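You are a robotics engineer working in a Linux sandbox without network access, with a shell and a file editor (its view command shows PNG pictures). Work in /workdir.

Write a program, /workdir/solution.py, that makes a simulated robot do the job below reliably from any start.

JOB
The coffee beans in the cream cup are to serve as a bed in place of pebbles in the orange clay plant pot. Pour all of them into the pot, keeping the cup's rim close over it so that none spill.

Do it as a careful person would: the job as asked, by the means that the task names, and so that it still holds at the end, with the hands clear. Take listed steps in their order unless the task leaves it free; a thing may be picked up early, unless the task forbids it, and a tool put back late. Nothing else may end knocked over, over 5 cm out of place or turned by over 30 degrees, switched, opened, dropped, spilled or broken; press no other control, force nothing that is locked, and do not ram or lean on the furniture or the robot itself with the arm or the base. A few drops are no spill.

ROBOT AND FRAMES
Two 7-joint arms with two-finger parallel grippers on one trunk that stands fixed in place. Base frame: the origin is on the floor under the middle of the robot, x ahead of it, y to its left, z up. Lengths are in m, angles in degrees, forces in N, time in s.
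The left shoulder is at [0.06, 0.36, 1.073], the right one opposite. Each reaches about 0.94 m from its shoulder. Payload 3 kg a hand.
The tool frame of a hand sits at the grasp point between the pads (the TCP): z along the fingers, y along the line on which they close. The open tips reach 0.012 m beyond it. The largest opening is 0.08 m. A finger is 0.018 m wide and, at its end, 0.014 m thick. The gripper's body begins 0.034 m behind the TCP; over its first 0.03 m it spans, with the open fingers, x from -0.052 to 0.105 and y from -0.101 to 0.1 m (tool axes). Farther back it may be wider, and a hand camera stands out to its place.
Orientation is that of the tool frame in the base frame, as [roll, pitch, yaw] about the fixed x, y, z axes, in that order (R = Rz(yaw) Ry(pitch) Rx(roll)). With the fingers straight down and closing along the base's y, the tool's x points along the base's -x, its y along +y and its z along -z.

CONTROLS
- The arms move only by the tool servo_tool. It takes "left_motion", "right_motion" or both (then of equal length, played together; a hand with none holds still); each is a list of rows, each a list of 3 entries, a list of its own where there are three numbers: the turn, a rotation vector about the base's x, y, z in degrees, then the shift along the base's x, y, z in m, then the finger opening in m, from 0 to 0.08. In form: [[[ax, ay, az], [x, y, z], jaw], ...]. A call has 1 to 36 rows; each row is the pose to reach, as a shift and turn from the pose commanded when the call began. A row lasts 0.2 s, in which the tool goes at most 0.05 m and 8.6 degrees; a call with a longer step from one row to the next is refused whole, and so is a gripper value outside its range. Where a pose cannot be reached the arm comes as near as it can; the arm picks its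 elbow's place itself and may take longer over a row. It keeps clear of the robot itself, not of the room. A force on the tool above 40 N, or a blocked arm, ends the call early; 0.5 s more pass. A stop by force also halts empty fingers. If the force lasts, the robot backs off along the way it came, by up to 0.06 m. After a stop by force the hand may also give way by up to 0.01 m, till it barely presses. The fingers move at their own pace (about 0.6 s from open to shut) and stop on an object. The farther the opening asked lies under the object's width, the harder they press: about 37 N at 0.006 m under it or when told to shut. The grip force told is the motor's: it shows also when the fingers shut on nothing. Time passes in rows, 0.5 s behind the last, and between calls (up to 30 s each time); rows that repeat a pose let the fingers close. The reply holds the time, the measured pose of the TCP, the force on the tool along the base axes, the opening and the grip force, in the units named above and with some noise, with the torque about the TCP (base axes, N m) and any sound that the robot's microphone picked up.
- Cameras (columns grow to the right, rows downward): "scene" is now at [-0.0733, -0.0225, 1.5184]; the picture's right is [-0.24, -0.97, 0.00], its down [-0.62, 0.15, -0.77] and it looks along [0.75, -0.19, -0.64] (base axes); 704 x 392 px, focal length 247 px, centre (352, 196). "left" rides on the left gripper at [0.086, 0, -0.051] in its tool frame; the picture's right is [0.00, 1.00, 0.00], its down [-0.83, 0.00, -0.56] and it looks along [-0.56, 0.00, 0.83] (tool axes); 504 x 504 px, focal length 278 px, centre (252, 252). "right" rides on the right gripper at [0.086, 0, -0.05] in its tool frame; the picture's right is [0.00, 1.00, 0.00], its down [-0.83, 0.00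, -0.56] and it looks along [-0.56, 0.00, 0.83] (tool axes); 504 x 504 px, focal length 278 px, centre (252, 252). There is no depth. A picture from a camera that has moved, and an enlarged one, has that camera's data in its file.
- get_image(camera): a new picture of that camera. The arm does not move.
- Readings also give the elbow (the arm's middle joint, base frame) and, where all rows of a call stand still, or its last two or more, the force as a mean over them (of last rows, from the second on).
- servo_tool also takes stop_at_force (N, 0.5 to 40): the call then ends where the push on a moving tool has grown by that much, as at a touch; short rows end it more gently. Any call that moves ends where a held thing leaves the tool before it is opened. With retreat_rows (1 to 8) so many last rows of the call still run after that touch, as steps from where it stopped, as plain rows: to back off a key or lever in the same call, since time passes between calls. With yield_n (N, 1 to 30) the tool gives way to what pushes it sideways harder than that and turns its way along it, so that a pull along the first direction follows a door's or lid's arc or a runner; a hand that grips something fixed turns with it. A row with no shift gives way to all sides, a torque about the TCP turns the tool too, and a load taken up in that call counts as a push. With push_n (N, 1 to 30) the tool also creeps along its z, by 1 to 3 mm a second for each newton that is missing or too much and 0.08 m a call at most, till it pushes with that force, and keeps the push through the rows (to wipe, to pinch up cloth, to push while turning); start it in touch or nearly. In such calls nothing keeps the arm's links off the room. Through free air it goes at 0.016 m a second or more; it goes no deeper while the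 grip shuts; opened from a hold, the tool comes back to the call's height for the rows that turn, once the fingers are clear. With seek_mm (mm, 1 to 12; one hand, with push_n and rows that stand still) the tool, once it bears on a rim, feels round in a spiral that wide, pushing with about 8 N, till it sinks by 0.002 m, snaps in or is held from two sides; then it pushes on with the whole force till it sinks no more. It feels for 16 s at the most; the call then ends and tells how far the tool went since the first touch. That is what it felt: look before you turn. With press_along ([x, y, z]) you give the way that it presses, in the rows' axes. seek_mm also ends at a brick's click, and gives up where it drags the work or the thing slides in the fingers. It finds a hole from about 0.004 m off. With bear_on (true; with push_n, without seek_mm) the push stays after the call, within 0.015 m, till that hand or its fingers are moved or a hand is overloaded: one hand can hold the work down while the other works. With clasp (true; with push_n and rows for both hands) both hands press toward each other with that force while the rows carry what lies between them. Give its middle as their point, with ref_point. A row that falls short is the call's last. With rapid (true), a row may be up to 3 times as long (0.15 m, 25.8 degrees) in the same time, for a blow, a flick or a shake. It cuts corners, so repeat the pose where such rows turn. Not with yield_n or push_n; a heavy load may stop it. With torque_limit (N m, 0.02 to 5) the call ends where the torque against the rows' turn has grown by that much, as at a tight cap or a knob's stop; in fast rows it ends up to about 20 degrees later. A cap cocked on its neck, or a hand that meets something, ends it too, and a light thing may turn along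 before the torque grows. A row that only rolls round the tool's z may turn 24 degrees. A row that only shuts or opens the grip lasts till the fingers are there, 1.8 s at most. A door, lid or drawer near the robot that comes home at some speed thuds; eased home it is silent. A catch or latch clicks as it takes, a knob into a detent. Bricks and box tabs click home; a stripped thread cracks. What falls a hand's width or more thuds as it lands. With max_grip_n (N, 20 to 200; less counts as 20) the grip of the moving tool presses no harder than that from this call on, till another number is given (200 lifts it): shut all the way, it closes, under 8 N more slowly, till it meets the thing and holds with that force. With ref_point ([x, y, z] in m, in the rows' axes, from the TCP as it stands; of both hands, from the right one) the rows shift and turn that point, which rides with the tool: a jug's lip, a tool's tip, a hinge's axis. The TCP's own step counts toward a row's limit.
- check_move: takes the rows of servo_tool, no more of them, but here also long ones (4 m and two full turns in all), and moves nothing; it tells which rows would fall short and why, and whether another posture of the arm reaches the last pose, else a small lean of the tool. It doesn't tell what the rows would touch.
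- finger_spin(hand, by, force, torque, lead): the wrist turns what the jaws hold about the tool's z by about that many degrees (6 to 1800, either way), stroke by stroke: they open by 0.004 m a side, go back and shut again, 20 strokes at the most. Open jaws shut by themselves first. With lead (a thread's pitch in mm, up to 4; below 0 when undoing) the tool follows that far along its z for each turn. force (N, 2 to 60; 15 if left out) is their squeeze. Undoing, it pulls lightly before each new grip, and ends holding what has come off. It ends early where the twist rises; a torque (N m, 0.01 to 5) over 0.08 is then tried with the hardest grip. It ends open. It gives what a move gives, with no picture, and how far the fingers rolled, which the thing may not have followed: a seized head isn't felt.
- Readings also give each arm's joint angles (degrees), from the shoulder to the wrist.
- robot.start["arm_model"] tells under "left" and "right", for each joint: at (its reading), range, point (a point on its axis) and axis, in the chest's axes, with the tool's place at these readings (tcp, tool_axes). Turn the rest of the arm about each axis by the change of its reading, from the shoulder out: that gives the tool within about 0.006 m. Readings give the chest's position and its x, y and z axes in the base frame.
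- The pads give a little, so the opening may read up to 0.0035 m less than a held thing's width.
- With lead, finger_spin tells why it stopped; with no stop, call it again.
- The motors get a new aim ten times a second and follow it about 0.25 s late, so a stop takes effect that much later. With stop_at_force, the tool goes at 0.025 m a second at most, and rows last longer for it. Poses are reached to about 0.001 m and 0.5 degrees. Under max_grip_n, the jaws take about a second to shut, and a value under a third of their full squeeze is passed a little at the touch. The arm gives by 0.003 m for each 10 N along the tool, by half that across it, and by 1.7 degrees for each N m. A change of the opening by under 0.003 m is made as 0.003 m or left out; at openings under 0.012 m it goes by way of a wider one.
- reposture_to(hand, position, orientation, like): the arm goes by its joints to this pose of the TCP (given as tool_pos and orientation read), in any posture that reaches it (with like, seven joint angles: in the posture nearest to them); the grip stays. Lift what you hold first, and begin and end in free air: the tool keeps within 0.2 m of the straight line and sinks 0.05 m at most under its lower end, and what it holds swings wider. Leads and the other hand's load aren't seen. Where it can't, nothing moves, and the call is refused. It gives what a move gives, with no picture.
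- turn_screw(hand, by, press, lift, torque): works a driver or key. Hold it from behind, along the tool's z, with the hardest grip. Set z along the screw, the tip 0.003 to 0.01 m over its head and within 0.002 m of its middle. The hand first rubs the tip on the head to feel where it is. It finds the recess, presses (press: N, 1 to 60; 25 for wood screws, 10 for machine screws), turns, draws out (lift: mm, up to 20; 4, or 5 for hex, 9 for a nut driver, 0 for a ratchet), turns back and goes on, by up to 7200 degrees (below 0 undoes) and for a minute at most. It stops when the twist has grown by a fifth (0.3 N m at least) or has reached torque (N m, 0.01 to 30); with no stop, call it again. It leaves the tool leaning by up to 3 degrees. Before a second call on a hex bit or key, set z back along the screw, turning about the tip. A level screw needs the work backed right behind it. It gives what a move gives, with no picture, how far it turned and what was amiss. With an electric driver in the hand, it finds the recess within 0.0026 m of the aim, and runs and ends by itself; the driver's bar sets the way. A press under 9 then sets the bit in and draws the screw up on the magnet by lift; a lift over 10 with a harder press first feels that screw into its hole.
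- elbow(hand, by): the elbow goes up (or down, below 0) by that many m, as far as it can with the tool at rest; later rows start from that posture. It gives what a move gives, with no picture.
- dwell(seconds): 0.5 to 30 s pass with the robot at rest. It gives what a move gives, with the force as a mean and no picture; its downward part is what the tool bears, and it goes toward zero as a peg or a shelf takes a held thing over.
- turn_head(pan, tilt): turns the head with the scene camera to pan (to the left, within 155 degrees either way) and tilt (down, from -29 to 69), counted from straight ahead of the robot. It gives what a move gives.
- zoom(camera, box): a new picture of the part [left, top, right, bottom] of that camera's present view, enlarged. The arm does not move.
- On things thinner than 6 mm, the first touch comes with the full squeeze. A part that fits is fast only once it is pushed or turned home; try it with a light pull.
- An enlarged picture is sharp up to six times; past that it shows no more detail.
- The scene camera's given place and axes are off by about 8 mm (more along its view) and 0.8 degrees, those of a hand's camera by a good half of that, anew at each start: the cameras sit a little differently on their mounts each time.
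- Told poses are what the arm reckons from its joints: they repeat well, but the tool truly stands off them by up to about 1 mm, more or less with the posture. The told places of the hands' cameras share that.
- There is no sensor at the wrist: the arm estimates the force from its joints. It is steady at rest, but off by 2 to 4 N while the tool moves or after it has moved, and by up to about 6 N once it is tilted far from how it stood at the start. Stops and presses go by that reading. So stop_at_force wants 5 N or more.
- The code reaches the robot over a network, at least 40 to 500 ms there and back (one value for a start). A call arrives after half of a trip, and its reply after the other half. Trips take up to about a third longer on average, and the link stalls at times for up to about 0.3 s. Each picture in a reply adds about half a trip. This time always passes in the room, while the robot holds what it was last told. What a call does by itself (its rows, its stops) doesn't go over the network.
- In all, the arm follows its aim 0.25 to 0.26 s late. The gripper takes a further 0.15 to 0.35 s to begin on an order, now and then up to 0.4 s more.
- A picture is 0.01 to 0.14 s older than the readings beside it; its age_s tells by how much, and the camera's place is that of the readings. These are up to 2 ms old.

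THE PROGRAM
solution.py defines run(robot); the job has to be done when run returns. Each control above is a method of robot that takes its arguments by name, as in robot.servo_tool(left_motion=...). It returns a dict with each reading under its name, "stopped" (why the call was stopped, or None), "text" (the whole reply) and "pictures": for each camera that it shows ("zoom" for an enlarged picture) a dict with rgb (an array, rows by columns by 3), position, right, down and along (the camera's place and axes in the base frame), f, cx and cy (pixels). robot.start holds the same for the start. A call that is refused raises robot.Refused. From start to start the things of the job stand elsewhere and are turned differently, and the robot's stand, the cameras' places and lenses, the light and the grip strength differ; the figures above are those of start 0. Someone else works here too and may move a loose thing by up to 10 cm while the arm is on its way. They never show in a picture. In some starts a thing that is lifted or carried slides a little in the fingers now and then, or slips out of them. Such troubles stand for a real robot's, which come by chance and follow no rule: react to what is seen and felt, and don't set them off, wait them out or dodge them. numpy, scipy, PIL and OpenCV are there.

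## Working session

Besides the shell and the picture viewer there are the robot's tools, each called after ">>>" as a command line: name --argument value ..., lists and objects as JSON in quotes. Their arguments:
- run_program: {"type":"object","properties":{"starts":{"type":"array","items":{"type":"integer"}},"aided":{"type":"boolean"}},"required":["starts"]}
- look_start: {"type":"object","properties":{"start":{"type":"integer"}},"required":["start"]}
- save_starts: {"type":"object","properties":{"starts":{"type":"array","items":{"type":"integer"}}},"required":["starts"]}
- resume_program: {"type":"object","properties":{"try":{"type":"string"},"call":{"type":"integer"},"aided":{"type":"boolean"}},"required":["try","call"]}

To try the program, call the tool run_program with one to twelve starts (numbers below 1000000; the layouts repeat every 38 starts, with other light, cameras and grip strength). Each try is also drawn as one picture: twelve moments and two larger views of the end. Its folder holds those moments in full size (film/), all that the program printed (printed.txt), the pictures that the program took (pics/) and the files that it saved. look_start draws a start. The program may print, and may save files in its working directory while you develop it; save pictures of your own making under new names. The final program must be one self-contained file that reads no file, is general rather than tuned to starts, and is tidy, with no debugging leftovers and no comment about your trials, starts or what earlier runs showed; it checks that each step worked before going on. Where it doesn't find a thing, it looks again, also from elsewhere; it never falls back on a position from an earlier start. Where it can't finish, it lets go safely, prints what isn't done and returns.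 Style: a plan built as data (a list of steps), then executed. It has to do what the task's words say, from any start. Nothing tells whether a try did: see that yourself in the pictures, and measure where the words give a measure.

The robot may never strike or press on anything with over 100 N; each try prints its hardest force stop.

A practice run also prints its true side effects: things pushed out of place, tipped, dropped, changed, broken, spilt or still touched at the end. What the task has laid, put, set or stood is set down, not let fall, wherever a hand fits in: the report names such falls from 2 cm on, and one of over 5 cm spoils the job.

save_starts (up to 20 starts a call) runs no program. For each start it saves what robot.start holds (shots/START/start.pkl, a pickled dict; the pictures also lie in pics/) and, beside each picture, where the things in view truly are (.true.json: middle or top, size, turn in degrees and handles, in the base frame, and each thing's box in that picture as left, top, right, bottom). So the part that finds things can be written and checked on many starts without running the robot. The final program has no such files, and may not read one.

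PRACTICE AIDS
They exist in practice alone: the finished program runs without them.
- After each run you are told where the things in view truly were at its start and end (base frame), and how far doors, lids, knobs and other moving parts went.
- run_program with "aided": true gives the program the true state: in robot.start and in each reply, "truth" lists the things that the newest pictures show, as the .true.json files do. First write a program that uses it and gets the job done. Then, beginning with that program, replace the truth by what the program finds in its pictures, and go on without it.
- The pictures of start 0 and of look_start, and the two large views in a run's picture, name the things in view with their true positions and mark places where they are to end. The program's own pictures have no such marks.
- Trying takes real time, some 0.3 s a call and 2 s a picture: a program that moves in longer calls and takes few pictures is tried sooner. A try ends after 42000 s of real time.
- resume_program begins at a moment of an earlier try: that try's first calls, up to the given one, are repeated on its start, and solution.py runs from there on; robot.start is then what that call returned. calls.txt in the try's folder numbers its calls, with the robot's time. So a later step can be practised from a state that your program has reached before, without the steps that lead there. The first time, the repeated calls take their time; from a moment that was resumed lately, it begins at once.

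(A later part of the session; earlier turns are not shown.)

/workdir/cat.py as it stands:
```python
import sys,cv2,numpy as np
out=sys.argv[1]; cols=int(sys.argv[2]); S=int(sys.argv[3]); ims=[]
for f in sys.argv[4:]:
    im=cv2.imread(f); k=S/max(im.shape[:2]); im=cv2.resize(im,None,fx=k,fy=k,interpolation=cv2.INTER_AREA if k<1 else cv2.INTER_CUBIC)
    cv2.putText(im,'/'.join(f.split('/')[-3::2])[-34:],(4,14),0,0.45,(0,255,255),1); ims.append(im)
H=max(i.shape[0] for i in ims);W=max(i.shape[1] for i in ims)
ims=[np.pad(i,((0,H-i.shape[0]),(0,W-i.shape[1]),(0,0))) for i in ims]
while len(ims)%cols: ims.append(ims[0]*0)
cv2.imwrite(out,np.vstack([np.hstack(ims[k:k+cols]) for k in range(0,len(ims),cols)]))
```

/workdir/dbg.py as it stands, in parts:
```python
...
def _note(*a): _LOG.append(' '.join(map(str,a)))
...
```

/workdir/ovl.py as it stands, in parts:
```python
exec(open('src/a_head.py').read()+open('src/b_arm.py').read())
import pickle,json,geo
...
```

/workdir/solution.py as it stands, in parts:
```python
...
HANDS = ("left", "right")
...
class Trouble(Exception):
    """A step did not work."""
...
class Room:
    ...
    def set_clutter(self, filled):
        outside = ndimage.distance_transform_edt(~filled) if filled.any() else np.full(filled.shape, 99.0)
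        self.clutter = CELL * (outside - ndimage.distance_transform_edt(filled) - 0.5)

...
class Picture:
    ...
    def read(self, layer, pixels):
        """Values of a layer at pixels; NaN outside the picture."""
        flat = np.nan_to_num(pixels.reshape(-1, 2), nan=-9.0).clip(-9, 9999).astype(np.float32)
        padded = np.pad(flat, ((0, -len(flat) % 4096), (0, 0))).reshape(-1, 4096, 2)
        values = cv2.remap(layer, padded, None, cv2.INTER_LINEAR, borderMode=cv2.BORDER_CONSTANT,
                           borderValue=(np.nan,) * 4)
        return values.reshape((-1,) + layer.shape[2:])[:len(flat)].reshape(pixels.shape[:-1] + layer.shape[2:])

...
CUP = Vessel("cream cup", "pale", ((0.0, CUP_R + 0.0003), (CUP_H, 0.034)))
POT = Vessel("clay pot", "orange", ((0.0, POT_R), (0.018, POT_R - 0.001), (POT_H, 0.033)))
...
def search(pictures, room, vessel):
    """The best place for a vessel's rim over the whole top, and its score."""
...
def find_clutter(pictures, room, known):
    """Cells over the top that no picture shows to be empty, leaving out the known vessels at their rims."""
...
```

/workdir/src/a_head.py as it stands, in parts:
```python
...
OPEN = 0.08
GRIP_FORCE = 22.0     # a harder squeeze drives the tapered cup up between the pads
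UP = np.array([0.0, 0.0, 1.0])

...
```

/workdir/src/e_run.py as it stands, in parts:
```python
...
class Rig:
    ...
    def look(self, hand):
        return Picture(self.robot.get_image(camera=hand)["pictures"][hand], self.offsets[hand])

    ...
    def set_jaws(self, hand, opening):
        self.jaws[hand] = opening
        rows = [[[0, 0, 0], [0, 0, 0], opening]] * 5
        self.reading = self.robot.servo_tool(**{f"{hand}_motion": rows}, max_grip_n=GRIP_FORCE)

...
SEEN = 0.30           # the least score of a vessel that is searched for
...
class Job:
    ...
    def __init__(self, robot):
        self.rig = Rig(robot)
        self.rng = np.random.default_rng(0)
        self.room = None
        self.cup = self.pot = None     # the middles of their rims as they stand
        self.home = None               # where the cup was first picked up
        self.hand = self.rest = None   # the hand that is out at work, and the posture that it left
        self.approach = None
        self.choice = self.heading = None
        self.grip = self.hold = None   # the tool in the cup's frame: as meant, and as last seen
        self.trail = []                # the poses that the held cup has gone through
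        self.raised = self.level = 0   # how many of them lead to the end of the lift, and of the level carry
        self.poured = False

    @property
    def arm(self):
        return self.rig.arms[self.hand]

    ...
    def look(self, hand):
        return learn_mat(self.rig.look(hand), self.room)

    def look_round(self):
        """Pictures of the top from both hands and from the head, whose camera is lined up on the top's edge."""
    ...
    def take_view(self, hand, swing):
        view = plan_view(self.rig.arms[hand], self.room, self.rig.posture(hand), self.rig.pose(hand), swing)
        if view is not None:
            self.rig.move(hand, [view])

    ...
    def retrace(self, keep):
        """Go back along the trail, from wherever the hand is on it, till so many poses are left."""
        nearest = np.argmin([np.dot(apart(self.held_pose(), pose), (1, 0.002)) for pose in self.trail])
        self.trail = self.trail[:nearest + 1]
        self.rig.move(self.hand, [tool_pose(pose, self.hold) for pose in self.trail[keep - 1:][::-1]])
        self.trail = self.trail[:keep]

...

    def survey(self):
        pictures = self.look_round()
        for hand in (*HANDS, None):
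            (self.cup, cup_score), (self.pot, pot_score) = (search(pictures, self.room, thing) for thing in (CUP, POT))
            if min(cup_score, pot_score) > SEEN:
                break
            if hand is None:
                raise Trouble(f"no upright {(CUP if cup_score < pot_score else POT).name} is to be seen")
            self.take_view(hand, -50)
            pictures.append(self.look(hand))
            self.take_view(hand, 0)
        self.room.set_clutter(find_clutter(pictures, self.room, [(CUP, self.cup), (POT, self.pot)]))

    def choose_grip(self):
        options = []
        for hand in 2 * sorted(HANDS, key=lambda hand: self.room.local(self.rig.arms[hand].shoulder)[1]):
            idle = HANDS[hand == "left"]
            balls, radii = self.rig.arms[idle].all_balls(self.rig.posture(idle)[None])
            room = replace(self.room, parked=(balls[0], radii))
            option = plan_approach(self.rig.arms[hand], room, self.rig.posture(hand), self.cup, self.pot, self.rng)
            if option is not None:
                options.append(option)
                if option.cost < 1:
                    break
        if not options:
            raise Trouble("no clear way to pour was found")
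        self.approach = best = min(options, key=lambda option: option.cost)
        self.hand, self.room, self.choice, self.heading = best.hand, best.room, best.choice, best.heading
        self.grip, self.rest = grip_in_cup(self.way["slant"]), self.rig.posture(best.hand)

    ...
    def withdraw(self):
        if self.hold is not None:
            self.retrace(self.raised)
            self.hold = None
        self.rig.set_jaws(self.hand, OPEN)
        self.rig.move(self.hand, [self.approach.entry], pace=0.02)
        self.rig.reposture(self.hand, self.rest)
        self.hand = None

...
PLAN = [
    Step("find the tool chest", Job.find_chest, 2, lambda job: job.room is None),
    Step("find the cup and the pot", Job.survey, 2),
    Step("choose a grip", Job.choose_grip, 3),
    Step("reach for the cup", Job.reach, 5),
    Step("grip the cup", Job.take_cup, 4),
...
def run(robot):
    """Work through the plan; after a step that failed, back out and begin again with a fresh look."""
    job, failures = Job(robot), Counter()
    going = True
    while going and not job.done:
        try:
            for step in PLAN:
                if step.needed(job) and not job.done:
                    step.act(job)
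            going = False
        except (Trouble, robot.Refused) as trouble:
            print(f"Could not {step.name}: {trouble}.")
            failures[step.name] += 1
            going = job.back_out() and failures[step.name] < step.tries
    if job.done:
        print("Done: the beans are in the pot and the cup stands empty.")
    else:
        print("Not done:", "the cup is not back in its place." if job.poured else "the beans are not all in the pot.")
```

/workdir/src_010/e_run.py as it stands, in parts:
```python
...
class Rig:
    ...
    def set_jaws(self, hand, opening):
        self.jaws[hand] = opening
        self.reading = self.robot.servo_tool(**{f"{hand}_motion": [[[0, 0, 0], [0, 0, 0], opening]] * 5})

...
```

```bash
cd /workdir && for d in runs/011_start92 runs/011_start65 runs/011_start76; do echo == $d; grep -v "search\|plan_\|sight" $d/notes.txt | sed 's/array//g; s/   */ /g; s/[][()]//g; s/, /,/g' | awk '{ if ($1=="mv") { if ($(NF-1)>0.06 && $(NF-1)<0.078) printf "[%s %s %s] ", $2,$(NF-1),$NF; else if ($0 ~ /left the tool/) printf "OUT " } else if ($1=="fit_held") printf "H%s%s%s%s ", $2,($3?" "$3:""),($4?" "$4:""),($5?" "$5:""); else printf "\n%s: ", $0 }'; echo; done | grep -v "^find\|^choose\|^reach"
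```

```text
== runs/011_start92

grip the cup: H17.6,-0.2,1.4,2,0.92 
lift the cup: [53.1 0.0739 20.6] H17.5,0. ,1.6,2,0.93 [56.4 0.0733 21.7] H17.2,-0.4,4.4,0,0.82 
bring its rim over the pot: [68.3 0.0729 20.6] H19.5,-0.4,4.9,1,0.91 [71.3 0.0729 21.0] H15.7,-0.2,10.6,0,0.88 [77.5 0.0729 20.8] H19.1,0.3,5.3,1,0.95 [79.7 0.0731 20.3] H18.8,-0.1,5.3,1,1.0 [81.5 0.0731 21.0] 
grip the cup: H16.3,0.3,-0.4,2,0.97 
lift the cup: [140.9 0.0731 21.7] H15.6,-0. ,-0.8,3,0.97 OUT 
grip the cup: H18.2,-0. ,0.8,2,0.89 
lift the cup: [200.8 0.0731 22.0] H18.5,0.3,0.8,1,0.82 [203.6 0.0731 22.1] H18.4,-0.2,1.2,1,0.85 
bring its rim over the pot: [216.0 0.0729 21.3] H19. ,0.1,1.6,0,0.96 [220.8 0.0729 21.5] H15.4,1.9,4.1,0,0.84 
pour out the beans: [223.8 0.0729 21.1] H21.4,-0.7,2.2,0,0.94 
 brink 0.8445 0.1538 1.0459 0.82: [230.6 0.0729 21.1] [232.2 0.0729 21.6] [242.2 0.072 22.3] H29.6,-0.8,0.3,0,0.83 
 beans_in False: [245.3 0.072 21.2] H28.4,-0.5,-1.1,6,0.95 
 beans_in False: 
set the cup back: [247.9 0.072 22.0] H28.6,-0.3,-0.9,6,0.96 [250.6 0.072 21.0] H29.1,0.2,-0.5,3,0.96 [252.4 0.072 21.8] 
take the hand away: 
== runs/011_start65

grip the cup: H17.5,0.3,1.7,4,0.99 
lift the cup: [62.3 0.0732 20.1] H16.2,0.2,0.8,6,0.97 [65.6 0.0732 20.2] H17.7,0.5,3.5,1,0.97 
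bring its rim over the pot: [79.7 0.0732 19.7] H17.5,0.3,3.7,1,0.93 [83.2 0.0732 19.6] H13. ,0.2,7.5,0,0.83 
pour out the beans: [87.1 0.0732 19.5] H12.7,-0. ,7.9,0,0.79 [96.3 0.0732 19.5] H18.1,0.2,2.8,1,0.97 [99.2 0.0732 19.8] H17.4,0.2,2.7,0,0.98 [101.8 0.0732 20.0] 
grip the cup: H17.1,-0.3,0.2,1,0.95 
lift the cup: [170.8 0.074 19.4] H16.5,-0.3,-0.6,1,0.94 [174.1 0.074 18.9] H16.8,-0.4,-0. ,0,0.86 
bring its rim over the pot: [188.4 0.074 19.2] H17.4,-0.1,1.2,2,0.93 [193.8 0.0734 20.4] H17.6,-0.8,1.7,0,0.82 
pour out the beans: [197.9 0.0734 19.8] H17.5,-0.6,1.6,0,0.89 
 brink 0.8625 0.0577 1.0465 0.69: [205.3 0.0734 20.0] [207.3 0.0734 20.2] [217.4 0.0732 19.4] H18.6,-0.9,2.2,0,0.79 
 beans_in True: [221.2 0.073 18.8] H18.4,-0.1,3.4,0,0.95 
 beans_in True: [226.7 0.0728 17.6] [229.7 0.0728 18.0] H20.6,-0.7,2. ,0,0.91 
 brink 0.863 0.0573 1.0462 0.75: [237.2 0.0728 17.6] [239.8 0.0728 17.8] [249.9 0.0719 18.2] H30.8,-0.5,-0.6,0,0.72 
 beans_in False: [253.8 0.0718 20.1] H30.9,-0.2,-0. ,1,0.88 
 beans_in False: 
set the cup back: [257.1 0.0715 19.3] H31.1,-1.3,1.1,2,0.93 [260.3 0.0715 19.4] H32.3,-0.4,1. ,2,0.96 [263.3 0.0715 19.3] 
take the hand away: 
== runs/011_start76

grip the cup: H14.6,-0.2,-2.6,2,0.88 
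lift the cup: [39.1 0.0747 20.8] H14.3,0.3,-2.5,2,0.87 [42.3 0.0747 20.1] H14.5,-0.2,-2.5,0,0.83 
bring its rim over the pot: [50.4 0.0744 20.5] H14.5,-0.3,-3. ,3,0.86 [53.9 0.0744 20.1] H14.6,-0.3,-3.2,0,0.92 
pour out the beans: [57.6 0.0744 20.3] H15.2,-0.5,-2.9,0,0.83 
 brink 0.5937 0.0126 1.0461 0.71: [65.0 0.0744 20.4] [66.8 0.0744 19.7] [76.9 0.0744 20.6] H14.7,0.1,-3.3,0,0.9 
 beans_in False: [80.4 0.0744 19.9] H14.1,-0.4,-3.2,0,0.86 
 beans_in False: 
set the cup back: [85.2 0.0744 19.5] H14.4,-0.2,-3.3,0,0.89 [88.1 0.0744 19.9] H14.3,0.4,-2.5,0,0.93 [90.3 0.0744 20.3] 
take the hand away: 
```

```bash
cd /workdir && P=runs/010_start92/pics; timeout 60 python cat.py v/a.png 3 504 $P/057_left.png $P/088_left.png $(ls runs/011_start92/pics/*t.png | tail -1) $(ls runs/011_start65/pics/*t.png | tail -1) $(ls runs/008_start65/pics/*t.png | tail -1) $(ls runs/007_start41/pics/*t.png | tail -1); python - <<'E'
import cv2
im=cv2.imread('/workdir/v/a.png');cv2.imwrite('/workdir/v/a.png',(255*(im/255.)**0.6).astype('u1'))
E
```

```text
(no output)
```

View /workdir/v/a.png

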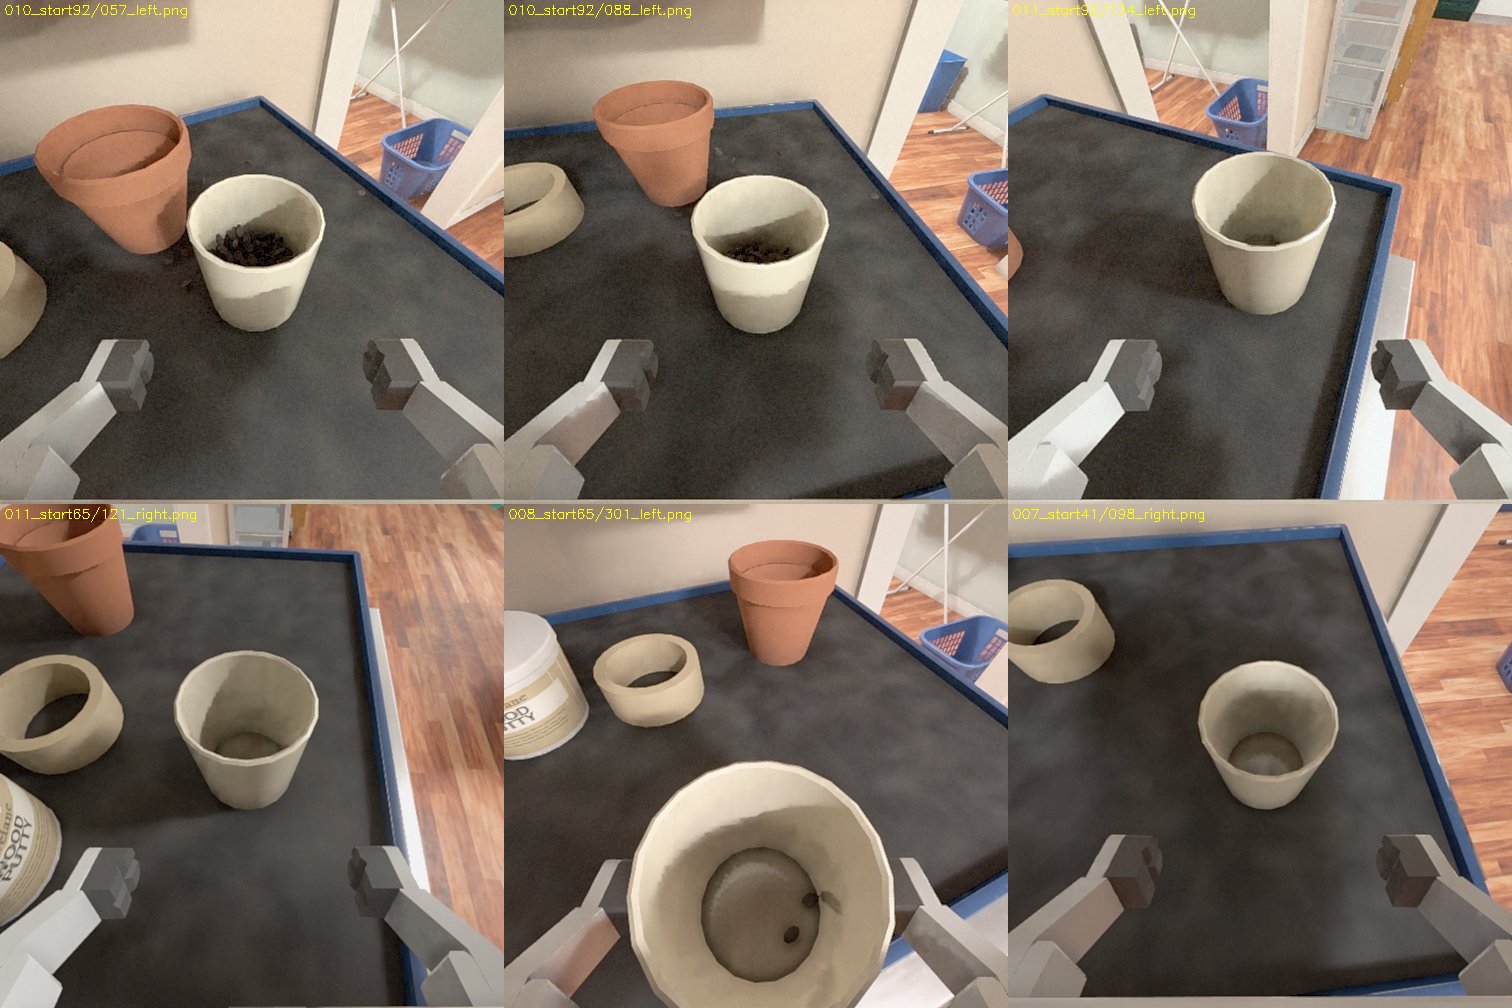

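```bash
cd /workdir && python - <<'E'
p='src/a_head.py';s=open(p).read()
s=s.replace('GRIP_FORCE = 22.0     # a harder squeeze drives the tapered cup up between the pads\n','')
open(p,'w').write(s)
p='src/e_run.py';s=open(p).read()
s=s.replace('''        rows = [[[0, 0, 0], [0, 0, 0], opening]] * 5
        self.reading = self.robot.servo_tool(**{f"{hand}_motion": rows}, max_grip_n=GRIP_FORCE)''',
'''        self.reading = self.robot.servo_tool(**{f"{hand}_motion": [[[0, 0, 0], [0, 0, 0], opening]] * 5})''')
s=s.replace('''        self.poured = False

    @property
    def arm''','''        self.poured = False
        self.fell = False              # whether the cup has left the fingers in the air with beans in it

    @property
    def arm''')
s=s.replace('''        if self.hold is not None:
            self.retrace(self.raised)
            self.hold = None
''','''        if self.hold is not None:
            self.fell |= len(self.trail) > 1 and not self.poured
            self.retrace(self.raised)
            self.hold = None
''')
s=s.replace('''    if job.done:
        print("Done: the beans are in the pot and the cup stands empty.")
''','''    if job.fell:
        print("The cup fell with beans in it; some may lie on the chest.")
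    if job.done:
        print("Done: the cup is emptied into the pot and stands in its place.")
''')
open(p,'w').write(s)
E
cat > dbg_move.py <<'E'


_once=set()
def _fool(name,what,shift):
    st=[x for x in PLAN if x.name==name][0];f=st.act
    def g(job):
        if name not in _once:
            _once.add(name);setattr(job,what,getattr(job,what)+job.room.axes@np.array(shift));_note('FOOL',what)
        f(job)
    st.act=g
_fool('reach for the cup','cup',[0.05,-0.03,0])
_fool('bring its rim over the pot','pot',[0.06,-0.05,0])
E
cat src/*.py dbg.py dbg_move.py > solution.py && python -c "import solution"
```

```text
(no output)
```

>>> run_program --starts '[40,44]'

```text
start 40: the program ran to its end; ended at 142 s after 74 calls; force stops 0; side effects: none; picture: runs/012_start40/film.png
truly, at the start (base frame, m): coffee bean cup middle [0.811, -0.104, 1.0], turned 174.0 degrees; clay pot middle [0.66, 0.15, 1.004], turned 153.0 degrees; lags drawer middle [0.665, 0.422, 1.37], slid to 0.0 (shut 0.0, open 0.11); spacers drawer middle [0.665, 0.422, 1.312], slid to 0.0 (shut 0.0, open 0.11); green anchors drawer middle [0.665, 0.422, 1.254], slid to 0.0 (shut 0.0, open 0.11); o-rings drawer middle [0.724, 0.362, 1.312], slid to 0.0 (shut 0.0, open 0.11); shims drawer middle [0.724, 0.362, 1.486], slid to 0.0 (shut 0.0, open 0.11); grommets drawer middle [0.724, 0.362, 1.254], slid to -0.0 (shut 0.0, open 0.11); plugs drawer middle [0.665, 0.422, 1.196], slid to 0.0 (shut 0.0, open 0.11); yellow wire nuts drawer middle [0.784, 0.303, 1.312], slid to 0.0 (shut 0.0, open 0.11); wing nuts drawer middle [0.724, 0.362, 1.196], slid to 0.0 (shut 0.0, open 0.11); blue anchors drawer middle [0.784, 0.303, 1.486], slid to 0.0 (shut 0.0, open 0.11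); grey wire nuts drawer middle [0.665, 0.422, 1.138], slid to -0.0 (shut 0.0, open 0.11); clips drawer middle [0.784, 0.303, 1.254], slid to 0.0 (shut 0.0, open 0.11); toggles drawer middle [0.724, 0.362, 1.138], slid to 0.0 (shut 0.0, open 0.11); bumpers drawer middle [0.784, 0.303, 1.196], slid to -0.0 (shut 0.0, open 0.11)
truly, at the end (base frame, m): coffee bean cup middle [0.813, -0.105, 1.0], turned 168.0 degrees; clay pot middle [0.66, 0.15, 1.004], turned 153.0 degrees; red wire nuts drawer middle [0.665, 0.422, 1.428], slid to 0.0 (shut 0.0, open 0.11); lock nuts drawer middle [0.665, 0.422, 1.486], slid to 0.0 (shut 0.0, open 0.11); lags drawer middle [0.665, 0.422, 1.37], slid to 0.0 (shut 0.0, open 0.11); spacers drawer middle [0.665, 0.422, 1.312], slid to 0.0 (shut 0.0, open 0.11); first aid cabinet door middle [0.289, 0.712, 1.48], turned to 0.0 degrees (shut 0.0, open 105.0); green anchors drawer middle [0.665, 0.422, 1.254], slid to 0.0 (shut 0.0, open 0.11); white anchors drawer middle [0.724, 0.362, 1.428], slid to 0.0 (shut 0.0, open 0.11); shims drawer middle [0.724, 0.362, 1.486], slid to 0.0 (shut 0.0, open 0.11); brads drawer middle [0.724, 0.362, 1.37], slid to 0.0 (shut 0.0, open 0.11); o-rings drawer middle [0.724, 0.362, 1.312], slid to 0.0 (shut 0.0, open 0.11); plugs drawer middle [0.665, 0.422, 1.196], slid to 0.0 (shut 0.0, open 0.11); grommets drawer middle [0.724, 0.362, 1.254], slid to -0.0 (shut 0.0, open 0.11); grey wire nuts drawer middle [0.665, 0.422, 1.138], slid to -0.0 (shut 0.0, open 0.11); eyes drawer middle [0.784, 0.303, 1.428], slid to 0.0 (shut 0.0, open 0.11)
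truly, parts that move: lags drawer slides from 0 (shut) to 110 (open) mm: 0 at the start, 0 to 0 on the way, 0 at the end; spacers drawer slides from 0 (shut) to 110 (open) mm: 0 at the start, 0 to 0 on the way, 0 at the end; green anchors drawer slides from 0 (shut) to 110 (open) mm: 0 at the start, 0 to 0 on the way, 0 at the end; o-rings drawer slides from 0 (shut) to 110 (open) mm: 0 at the start, 0 to 0 on the way, 0 at the end; shims drawer slides from 0 (shut) to 110 (open) mm: 0 at the start, 0 to 0 on the way, 0 at the end; grommets drawer slides from 0 (shut) to 110 (open) mm: -0 at the start, -0 to -0 on the way, -0 at the end; plugs drawer slides from 0 (shut) to 110 (open) mm: 0 at the start, 0 to 0 on the way, 0 at the end; yellow wire nuts drawer slides from 0 (shut) to 110 (open) mm: 0 at the start, 0 to 0 on the way, 0 at the end
Could not reach for the cup: the cup is not where it was.
Done: the cup is emptied into the pot and stands in its place.

start 44: the program ran to its end; ended at 161 s after 78 calls; force stops 0; side effects: none; picture: runs/012_start44/film.png
truly, at the start (base frame, m): coffee bean cup middle [0.909, -0.006, 1.0], turned -149.0 degrees; clay pot middle [0.689, -0.08, 1.004], turned 5.0 degrees; spacers drawer middle [0.665, 0.422, 1.312], slid to 0.0 (shut 0.0, open 0.11); lags drawer middle [0.665, 0.422, 1.37], slid to 0.0 (shut 0.0, open 0.11); o-rings drawer middle [0.724, 0.363, 1.312], slid to 0.0 (shut 0.0, open 0.11); green anchors drawer middle [0.665, 0.422, 1.254], slid to 0.0 (shut 0.0, open 0.11); red wire nuts drawer middle [0.665, 0.422, 1.428], slid to 0.0 (shut 0.0, open 0.11); grommets drawer middle [0.724, 0.363, 1.254], slid to -0.0 (shut 0.0, open 0.11); plugs drawer middle [0.665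, 0.422, 1.196], slid to 0.0 (shut 0.0, open 0.11); wire nut middle [0.633, 0.394, 1.139], turned -53.0 degrees; yellow wire nuts drawer middle [0.784, 0.303, 1.312], slid to 0.0 (shut 0.0, open 0.11); wing nuts drawer middle [0.724, 0.363, 1.196], slid to 0.0 (shut 0.0, open 0.11); wall anchor middle [0.686, 0.445, 1.247], turned -42.0 degrees; clips drawer middle [0.784, 0.303, 1.254], slid to 0.0 (shut 0.0, open 0.11); eyes drawer middle [0.784, 0.303, 1.428], slid to 0.0 (shut 0.0, open 0.11); grey wire nuts drawer middle [0.665, 0.422, 1.138], slid to -0.0 (shut 0.0, open 0.11)
truly, at the end (base frame, m): coffee bean cup middle [0.908, -0.007, 1.0], turned -149.0 degrees; clay pot middle [0.689, -0.08, 1.004], turned 5.0 degrees; red wire nuts drawer middle [0.665, 0.422, 1.428], slid to 0.0 (shut 0.0, open 0.11); lock nuts drawer middle [0.665, 0.422, 1.486], slid to 0.0 (shut 0.0, open 0.11); lags drawer middle [0.665, 0.422, 1.37], slid to 0.0 (shut 0.0, open 0.11); spacers drawer middle [0.665, 0.422, 1.312], slid to 0.0 (shut 0.0, open 0.11); first aid cabinet door middle [0.289, 0.712, 1.48], turned to 0.0 degrees (shut 0.0, open 105.0); green anchors drawer middle [0.665, 0.422, 1.254], slid to 0.0 (shut 0.0, open 0.11); white anchors drawer middle [0.724, 0.363, 1.428], slid to 0.0 (shut 0.0, open 0.11); shims drawer middle [0.724, 0.363, 1.486], slid to 0.0 (shut 0.0, open 0.11); brads drawer middle [0.724, 0.363, 1.37], slid to 0.0 (shut 0.0, open 0.11); o-rings drawer middle [0.724, 0.363, 1.312], slid to 0.0 (shut 0.0, open 0.11); plugs drawer middle [0.665, 0.422, 1.196], slid to 0.0 (shut 0.0, open 0.11); grommets drawer middle [0.724, 0.363, 1.254], slid to -0.0 (shut 0.0, open 0.11); grey wire nuts drawer middle [0.665, 0.422, 1.138], slid to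 -0.0 (shut 0.0, open 0.11); eyes drawer middle [0.784, 0.303, 1.428], slid to 0.0 (shut 0.0, open 0.11)
truly, parts that move: spacers drawer slides from 0 (shut) to 110 (open) mm: 0 at the start, 0 to 0 on the way, 0 at the end; lags drawer slides from 0 (shut) to 110 (open) mm: 0 at the start, 0 to 0 on the way, 0 at the end; o-rings drawer slides from 0 (shut) to 110 (open) mm: 0 at the start, 0 to 0 on the way, 0 at the end; green anchors drawer slides from 0 (shut) to 110 (open) mm: 0 at the start, 0 to 0 on the way, 0 at the end; red wire nuts drawer slides from 0 (shut) to 110 (open) mm: 0 at the start, 0 to 0 on the way, 0 at the end; grommets drawer slides from 0 (shut) to 110 (open) mm: -0 at the start, -0 to -0 on the way, -0 at the end; plugs drawer slides from 0 (shut) to 110 (open) mm: 0 at the start, 0 to 0 on the way, 0 at the end; yellow wire nuts drawer slides from 0 (shut) to 110 (open) mm: 0 at the start, 0 to 0 on the way, 0 at the end
Could not reach for the cup: the cup is not where it was.
Done: the cup is emptied into the pot and stands in its place.
```

```bash
cd /workdir && for d in runs/012_*; do echo == $d; sed -n '/FOOL pot/,/^pour/p' $d/notes.txt | cut -c1-150 | sed 's/array//g; s/   */ /g'; grep -c "beans_in True" $d/notes.txt; done
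```

```text
== runs/012_start40
FOOL pot
bring its rim over the pot
 plan_pour ([7.528, 34.434, -18.289, 0.83, -36.01, -8.687, -0.001, -0.0, 0.001, 0.0, 0.0, 0.002], 0.14, 0.96)
 mv 74.8 r [-0.4 0.3 -0.4] [-0.2, 0.6, -3.2] 0.074 20.9 
 fit_held (([16.1, -0.4, 1.6]), 0, 0.97)
 mv 77.7 r [-0.4 0.2 0.8] [-0.2, 0.3, -1.5] 0.0736 21.2 
 fit_held (([16.5, 1. , 2.2]), 0, 0.95)
 sight ('clay pot', None, 0.14)
 search ('clay pot', ([0.6626, 0.1498, 1.048 ]), 0.38)
 mv 83.8 r [0.2 0.4 0.2] [-0.8, -0.1, -1.5] 0.0736 21.2 
 plan_pour ([4.264, 36.774, -19.616, -3.564, -32.354, -10.132, -0.0, 0.0, 0.0, 0.0, 0.0, 0.001], 0.12, 0.94)
 mv 90.4 r [ 0.1 -0.1 -0.5] [-0.4, 0.8, -2.3] 0.074 21.2 
 fit_held (([16.1, -0.1, 1.5]), 0, 0.96)
 mv 93.4 r [-0.9 0.3 0.3] [0.1, 0.0, -1.9] 0.0736 21.3 
 fit_held (([16.8, 0.8, 1.5]), 0, 0.95)
 sight ('clay pot', ([0.6595, 0.149 , 1.0469]), 0.84)
pour out the beans
0
== runs/012_start44
FOOL pot
bring its rim over the pot
 plan_pour ([-41.544, 33.314, -14.582, 29.394, 23.048, 4.943, -0.001, 0.002, 0.0, 0.0, 0.0, 0.002], 0.18, 0.95)
 mv 89.4 r [-0.2 0.7 0.6] [-2.1, 0.1, -2.1] 0.0734 37.5 
 fit_held (([13.8, 0.6, -2.7]), 1, 0.79)
 mv 92.5 r [-0.1 -0.6 -0.3] [-1.7, 1.2, -1.2] 0.0734 37.5 
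 fit_held (([10.8, 0.6, -1.9]), 0, 0.6)
 sight ('clay pot', None, 0.15)
 search ('clay pot', ([ 0.6869, -0.0799, 1.048 ]), 0.42)
 mv 99.3 r [ 1.1 -0.2 -0.4] [-2.5, 1.3, -2.3] 0.0734 38.2 
 plan_pour ([7.41, 34.575, -4.574, 2.601, 16.55, 7.909, 0.001, 0.0, 0.0, 0.0, 0.001, 0.0], 0.13, 0.92)
 mv 105.9 r [-1. 0.5 0.4] [-2.5, -0.6, -1.4] 0.0734 38.6 
 fit_held (([13.7, 0.8, -2.2]), 2, 0.77)
 mv 109.1 r [-0.1 -0.5 0.2] [-2.4, 0.6, -2.0] 0.0734 38.1 
 fit_held (([14.8, 0.6, -2. ]), 0, 0.78)
 sight ('clay pot', ([ 0.6892, -0.0769, 1.0465]), 0.86)
pour out the beans
0
```

```bash
cd /workdir && python - <<'E'
p='src/e_run.py';s=open(p).read()
old=s[s.index("    def survey(self):"):s.index("    def choose_grip")]
new='''    def survey(self):
        pictures = self.look_round()
        for hand in (*HANDS, None):
            (cup, cup_score), (pot, pot_score) = (search(pictures, self.room, vessel) for vessel in (CUP, POT))
            if min(cup_score, pot_score) > SEEN:
                break
            if hand is None:
                raise Trouble(f"no upright {(CUP if cup_score < pot_score else POT).name} is to be seen")
            self.take_view(hand, -50)
            pictures.append(self.look(hand))
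            self.take_view(hand, 0)
        self.cup, self.pot = cup, pot
        self.room.set_clutter(find_clutter(pictures, self.room, [(CUP, cup), (POT, pot)]))

'''
open(p,'w').write(s.replace(old,new))
E
cat src/*.py > solution.py && python -c "import solution" && awk 'length>120' solution.py | wc -l && wc -l solution.py && (python -m pyflakes solution.py 2>&1 | head) ; grep -n -i "open(\|start [0-9]\|trial\|debug\|truth\|aided" solution.py; python - <<'E'
import ast,re
src=open('/workdir/solution.py').read();t=ast.parse(src)
names=set()
for n in ast.walk(t):
    if isinstance(n,(ast.FunctionDef,ast.ClassDef)):names.add(n.name)
    if isinstance(n,ast.Name) and isinstance(n.ctx,ast.Store):names.add(n.id)
    if isinstance(n,ast.Attribute) and isinstance(n.ctx,ast.Store):names.add(n.attr)
print([n for n in names if len(re.findall(r'\b'+n+r'\b',src))<2])
E
grep -n "^# ----" -B3 solution.py | grep -c "^[0-9]*-$"; md5sum solution.py
```

```text
0
1312 solution.py
python3.13: No module named pyflakes
647:    trials = np.stack(np.meshgrid(span, span, 1.5 * span[::2]), -1).reshape(-1, 3)
648:    return climb(lambda offsets: score(offsets, 1.3), trials[np.argmax(score(trials, 3.0))], [0.0005] * 3, 4)[0]
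[]
14
839d1d3d7de41f378d51ee71d2069778  solution.py
```

```bash
cd /workdir && sed -i 's/    trials = np.stack/    guesses = np.stack/; s/trials\[np.argmax(score(trials, 3.0))\]/guesses[np.argmax(score(guesses, 3.0))]/' src/d_see.py && cat src/*.py > solution.py && python -c "import solution" && awk 'length>120' solution.py | wc -l && grep -c trial solution.py; md5sum solution.py
```

```text
0
0
218e94d12a8e44ed3c0d7eef0f1a0371  solution.py
```

>>> run_program --starts '[200,201,202,203,204,205,206,207,208,209,210,211]'

```text
start 200: the program ran to its end; ended at 151 s after 84 calls; force stops 0; side effects: none; picture: runs/013_start200/film.png
truly, at the start (base frame, m): coffee bean cup middle [0.798, -0.02, 1.0], turned 72.0 degrees; clay pot middle [0.528, 0.168, 1.004], turned -25.0 degrees; lags drawer middle [0.665, 0.422, 1.37], slid to 0.0 (shut 0.0, open 0.11); red wire nuts drawer middle [0.665, 0.422, 1.428], slid to 0.0 (shut 0.0, open 0.11); spacers drawer middle [0.665, 0.422, 1.312], slid to 0.0 (shut 0.0, open 0.11); brads drawer middle [0.724, 0.362, 1.37], slid to 0.0 (shut 0.0, open 0.11); lock nuts drawer middle [0.665, 0.422, 1.486], slid to 0.0 (shut 0.0, open 0.11); o-rings drawer middle [0.724, 0.362, 1.312], slid to 0.0 (shut 0.0, open 0.11); green anchors drawer middle [0.665, 0.422, 1.254], slid to 0.0 (shut 0.0, open 0.11); grommets drawer middle [0.724, 0.362, 1.254], slid to -0.0 (shut 0.0, open 0.11); cotters drawer middle [0.784, 0.303, 1.37], slid to 0.0 (shut 0.0, open 0.11); yellow wire nuts drawer middle [0.784, 0.303, 1.312], slid to 0.0 (shut 0.0, open 0.11); plugs drawer middle [0.665, 0.422, 1.196], slid to 0.0 (shut 0.0, open 0.11); wing nuts drawer middle [0.724, 0.362, 1.196], slid to 0.0 (shut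 0.0, open 0.11); clips drawer middle [0.784, 0.303, 1.254], slid to 0.0 (shut 0.0, open 0.11); grey wire nuts drawer middle [0.665, 0.422, 1.138], slid to -0.0 (shut 0.0, open 0.11)
truly, at the end (base frame, m): coffee bean cup middle [0.797, -0.019, 1.0], turned 65.0 degrees; clay pot middle [0.528, 0.168, 1.004], turned -25.0 degrees; red wire nuts drawer middle [0.665, 0.422, 1.428], slid to 0.0 (shut 0.0, open 0.11); lock nuts drawer middle [0.665, 0.422, 1.486], slid to 0.0 (shut 0.0, open 0.11); lags drawer middle [0.665, 0.422, 1.37], slid to 0.0 (shut 0.0, open 0.11); spacers drawer middle [0.665, 0.422, 1.312], slid to 0.0 (shut 0.0, open 0.11); first aid cabinet door middle [0.289, 0.712, 1.48], turned to 0.0 degrees (shut 0.0, open 105.0); green anchors drawer middle [0.665, 0.422, 1.254], slid to 0.0 (shut 0.0, open 0.11); white anchors drawer middle [0.724, 0.362, 1.428], slid to 0.0 (shut 0.0, open 0.11); shims drawer middle [0.724, 0.362, 1.486], slid to 0.0 (shut 0.0, open 0.11); brads drawer middle [0.724, 0.362, 1.37], slid to 0.0 (shut 0.0, open 0.11); o-rings drawer middle [0.724, 0.362, 1.312], slid to 0.0 (shut 0.0, open 0.11); plugs drawer middle [0.665, 0.422, 1.196], slid to 0.0 (shut 0.0, open 0.11); grommets drawer middle [0.724, 0.362, 1.254], slid to -0.0 (shut 0.0, open 0.11); grey wire nuts drawer middle [0.665, 0.422, 1.138], slid to -0.0 (shut 0.0, open 0.11); eyes drawer middle [0.784, 0.303, 1.428], slid to 0.0 (shut 0.0, open 0.11)
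truly, parts that move: lags drawer slides from 0 (shut) to 110 (open) mm: 0 at the start, 0 to 0 on the way, 0 at the end; red wire nuts drawer slides from 0 (shut) to 110 (open) mm: 0 at the start, 0 to 0 on the way, 0 at the end; spacers drawer slides from 0 (shut) to 110 (open) mm: 0 at the start, 0 to 0 on the way, 0 at the end; brads drawer slides from 0 (shut) to 110 (open) mm: 0 at the start, 0 to 0 on the way, 0 at the end; lock nuts drawer slides from 0 (shut) to 110 (open) mm: 0 at the start, 0 to 0 on the way, 0 at the end; o-rings drawer slides from 0 (shut) to 110 (open) mm: 0 at the start, 0 to 0 on the way, 0 at the end; green anchors drawer slides from 0 (shut) to 110 (open) mm: 0 at the start, 0 to 0 on the way, 0 at the end; grommets drawer slides from 0 (shut) to 110 (open) mm: -0 at the start, -0 to -0 on the way, -0 at the end
Could not lift the cup: the cup has slid in the fingers.
Done: the cup is emptied into the pot and stands in its place.

start 201: the program ran to its end; ended at 114 s after 54 calls; force stops 0; side effects: none; picture: runs/013_start201/film.png
truly, at the start (base frame, m): coffee bean cup middle [0.827, 0.098, 1.0], turned 144.0 degrees; clay pot middle [0.648, 0.051, 1.004], turned 124.0 degrees; green anchors drawer middle [0.665, 0.422, 1.254], slid to 0.0 (shut 0.0, open 0.11); plugs drawer middle [0.665, 0.422, 1.196], slid to 0.0 (shut 0.0, open 0.11); grommets drawer middle [0.724, 0.362, 1.254], slid to -0.0 (shut 0.0, open 0.11); white anchors drawer middle [0.724, 0.362, 1.428], slid to 0.0 (shut 0.0, open 0.11); wing nuts drawer middle [0.724, 0.362, 1.196], slid to 0.0 (shut 0.0, open 0.11); grey wire nuts drawer middle [0.665, 0.422, 1.138], slid to -0.0 (shut 0.0, open 0.11); yellow wire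 nuts drawer middle [0.784, 0.303, 1.312], slid to 0.0 (shut 0.0, open 0.11); cotters drawer middle [0.784, 0.303, 1.37], slid to 0.0 (shut 0.0, open 0.11); clips drawer middle [0.784, 0.303, 1.254], slid to 0.0 (shut 0.0, open 0.11); toggles drawer middle [0.724, 0.362, 1.138], slid to 0.0 (shut 0.0, open 0.11); eyes drawer middle [0.784, 0.303, 1.428], slid to 0.0 (shut 0.0, open 0.11); bumpers drawer middle [0.784, 0.303, 1.196], slid to -0.0 (shut 0.0, open 0.11); cabinet green can middle [0.627, 0.398, 1.022], turned -64.0 degrees; blue anchors drawer middle [0.784, 0.303, 1.486], slid to 0.0 (shut 0.0, open 0.11)
truly, at the end (base frame, m): coffee bean cup middle [0.827, 0.098, 1.0], turned 144.0 degrees; clay pot middle [0.648, 0.051, 1.004], turned 124.0 degrees; red wire nuts drawer middle [0.665, 0.422, 1.428], slid to 0.0 (shut 0.0, open 0.11); lock nuts drawer middle [0.665, 0.422, 1.486], slid to 0.0 (shut 0.0, open 0.11); lags drawer middle [0.665, 0.422, 1.37], slid to 0.0 (shut 0.0, open 0.11); spacers drawer middle [0.665, 0.422, 1.312], slid to 0.0 (shut 0.0, open 0.11); first aid cabinet door middle [0.289, 0.712, 1.48], turned to 0.0 degrees (shut 0.0, open 105.0); green anchors drawer middle [0.665, 0.422, 1.254], slid to 0.0 (shut 0.0, open 0.11); white anchors drawer middle [0.724, 0.362, 1.428], slid to 0.0 (shut 0.0, open 0.11); shims drawer middle [0.724, 0.362, 1.486], slid to 0.0 (shut 0.0, open 0.11); brads drawer middle [0.724, 0.362, 1.37], slid to 0.0 (shut 0.0, open 0.11); o-rings drawer middle [0.724, 0.362, 1.312], slid to 0.0 (shut 0.0, open 0.11); plugs drawer middle [0.665, 0.422, 1.196], slid to 0.0 (shut 0.0, open 0.11); grommets drawer middle [0.724, 0.362, 1.254], slid to -0.0 (shut 0.0, open 0.11); grey wire nuts drawer middle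 [0.665, 0.422, 1.138], slid to -0.0 (shut 0.0, open 0.11); eyes drawer middle [0.784, 0.303, 1.428], slid to 0.0 (shut 0.0, open 0.11)
truly, parts that move: green anchors drawer slides from 0 (shut) to 110 (open) mm: 0 at the start, 0 to 0 on the way, 0 at the end; plugs drawer slides from 0 (shut) to 110 (open) mm: 0 at the start, 0 to 0 on the way, 0 at the end; grommets drawer slides from 0 (shut) to 110 (open) mm: -0 at the start, -0 to -0 on the way, -0 at the end; white anchors drawer slides from 0 (shut) to 110 (open) mm: 0 at the start, 0 to 0 on the way, 0 at the end; wing nuts drawer slides from 0 (shut) to 110 (open) mm: 0 at the start, 0 to 0 on the way, 0 at the end; grey wire nuts drawer slides from 0 (shut) to 110 (open) mm: -0 at the start, -0 to -0 on the way, -0 at the end; yellow wire nuts drawer slides from 0 (shut) to 110 (open) mm: 0 at the start, 0 to 0 on the way, 0 at the end; cotters drawer slides from 0 (shut) to 110 (open) mm: 0 at the start, 0 to 0 on the way, 0 at the end
Done: the cup is emptied into the pot and stands in its place.

start 202: the program ran to its end; ended at 107 s after 52 calls; force stops 0; side effects: none; picture: runs/013_start202/film.png
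truly, at the start (base frame, m): coffee bean cup middle [0.772, 0.027, 1.0], turned -180.0 degrees; clay pot middle [0.612, 0.04, 1.004], turned -138.0 degrees; lags drawer middle [0.63, 0.457, 1.37], slid to 0.0 (shut 0.0, open 0.11); white anchors drawer middle [0.689, 0.398, 1.428], slid to 0.0 (shut 0.0, open 0.11); brads drawer middle [0.689, 0.398, 1.37], slid to 0.0 (shut 0.0, open 0.11); spacers drawer middle [0.63, 0.457, 1.312], slid to 0.0 (shut 0.0, open 0.11); o-rings drawer middle [0.689, 0.398, 1.312], slid to 0.0 (shut 0.0, open 0.11); wall anchor middle [0.626, 0.453, 1.247], turned -46.0 degrees; green anchors drawer middle [0.63, 0.457, 1.254], slid to 0.0 (shut 0.0, open 0.11); cotters drawer middle [0.748, 0.338, 1.37], slid to 0.0 (shut 0.0, open 0.11); grommets drawer middle [0.689, 0.398, 1.254], slid to -0.0 (shut 0.0, open 0.11); yellow wire nuts drawer middle [0.748, 0.338, 1.312], slid to 0.0 (shut 0.0, open 0.11); wood plug middle [0.613, 0.448, 1.189], turned -43.0 degrees; plugs drawer middle [0.63, 0.457, 1.196], slid to 0.0 (shut 0.0, open 0.11); clips drawer middle [0.748, 0.338, 1.254], slid to 0.0 (shut 0.0, open 0.11); wing nuts drawer middle [0.689, 0.398, 1.196], slid to 0.0 (shut 0.0, open 0.11)
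truly, at the end (base frame, m): coffee bean cup middle [0.772, 0.027, 1.0], turned -180.0 degrees; clay pot middle [0.612, 0.04, 1.004], turned -138.0 degrees; red wire nuts drawer middle [0.63, 0.457, 1.428], slid to 0.0 (shut 0.0, open 0.11); lock nuts drawer middle [0.63, 0.457, 1.486], slid to 0.0 (shut 0.0, open 0.11); lags drawer middle [0.63, 0.457, 1.37], slid to 0.0 (shut 0.0, open 0.11); spacers drawer middle [0.63, 0.457, 1.312], slid to 0.0 (shut 0.0, open 0.11); white anchors drawer middle [0.689, 0.398, 1.428], slid to 0.0 (shut 0.0, open 0.11); green anchors drawer middle [0.63, 0.457, 1.254], slid to 0.0 (shut 0.0, open 0.11); shims drawer middle [0.689, 0.398, 1.486], slid to 0.0 (shut 0.0, open 0.11); brads drawer middle [0.689, 0.398, 1.37], slid to 0.0 (shut 0.0, open 0.11); o-rings drawer middle [0.689, 0.398, 1.312], slid to 0.0 (shut 0.0, open 0.11); plugs drawer middle [0.63, 0.457, 1.196], slid to 0.0 (shut 0.0, open 0.11); grommets drawer middle [0.689, 0.398, 1.254], slid to -0.0 (shut 0.0, open 0.11); first aid cabinet door middle [0.254, 0.748, 1.48], turned to 0.0 degrees (shut 0.0, open 105.0); eyes drawer middle [0.748, 0.338, 1.428], slid to 0.0 (shut 0.0, open 0.11); blue anchors drawer middle [0.748, 0.338, 1.486], slid to 0.0 (shut 0.0, open 0.11)
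truly, parts that move: lags drawer slides from 0 (shut) to 110 (open) mm: 0 at the start, 0 to 0 on the way, 0 at the end; white anchors drawer slides from 0 (shut) to 110 (open) mm: 0 at the start, 0 to 0 on the way, 0 at the end; brads drawer slides from 0 (shut) to 110 (open) mm: 0 at the start, 0 to 0 on the way, 0 at the end; spacers drawer slides from 0 (shut) to 110 (open) mm: 0 at the start, 0 to 0 on the way, 0 at the end; o-rings drawer slides from 0 (shut) to 110 (open) mm: 0 at the start, 0 to 0 on the way, 0 at the end; green anchors drawer slides from 0 (shut) to 110 (open) mm: 0 at the start, 0 to 0 on the way, 0 at the end; cotters drawer slides from 0 (shut) to 110 (open) mm: 0 at the start, 0 to 0 on the way, 0 at the end; grommets drawer slides from 0 (shut) to 110 (open) mm: -0 at the start, -0 to -0 on the way, -0 at the end
Done: the cup is emptied into the pot and stands in its place.

start 203: the program ran to its end; ended at 102 s after 52 calls; force stops 0; side effects: none; picture: runs/013_start203/film.png
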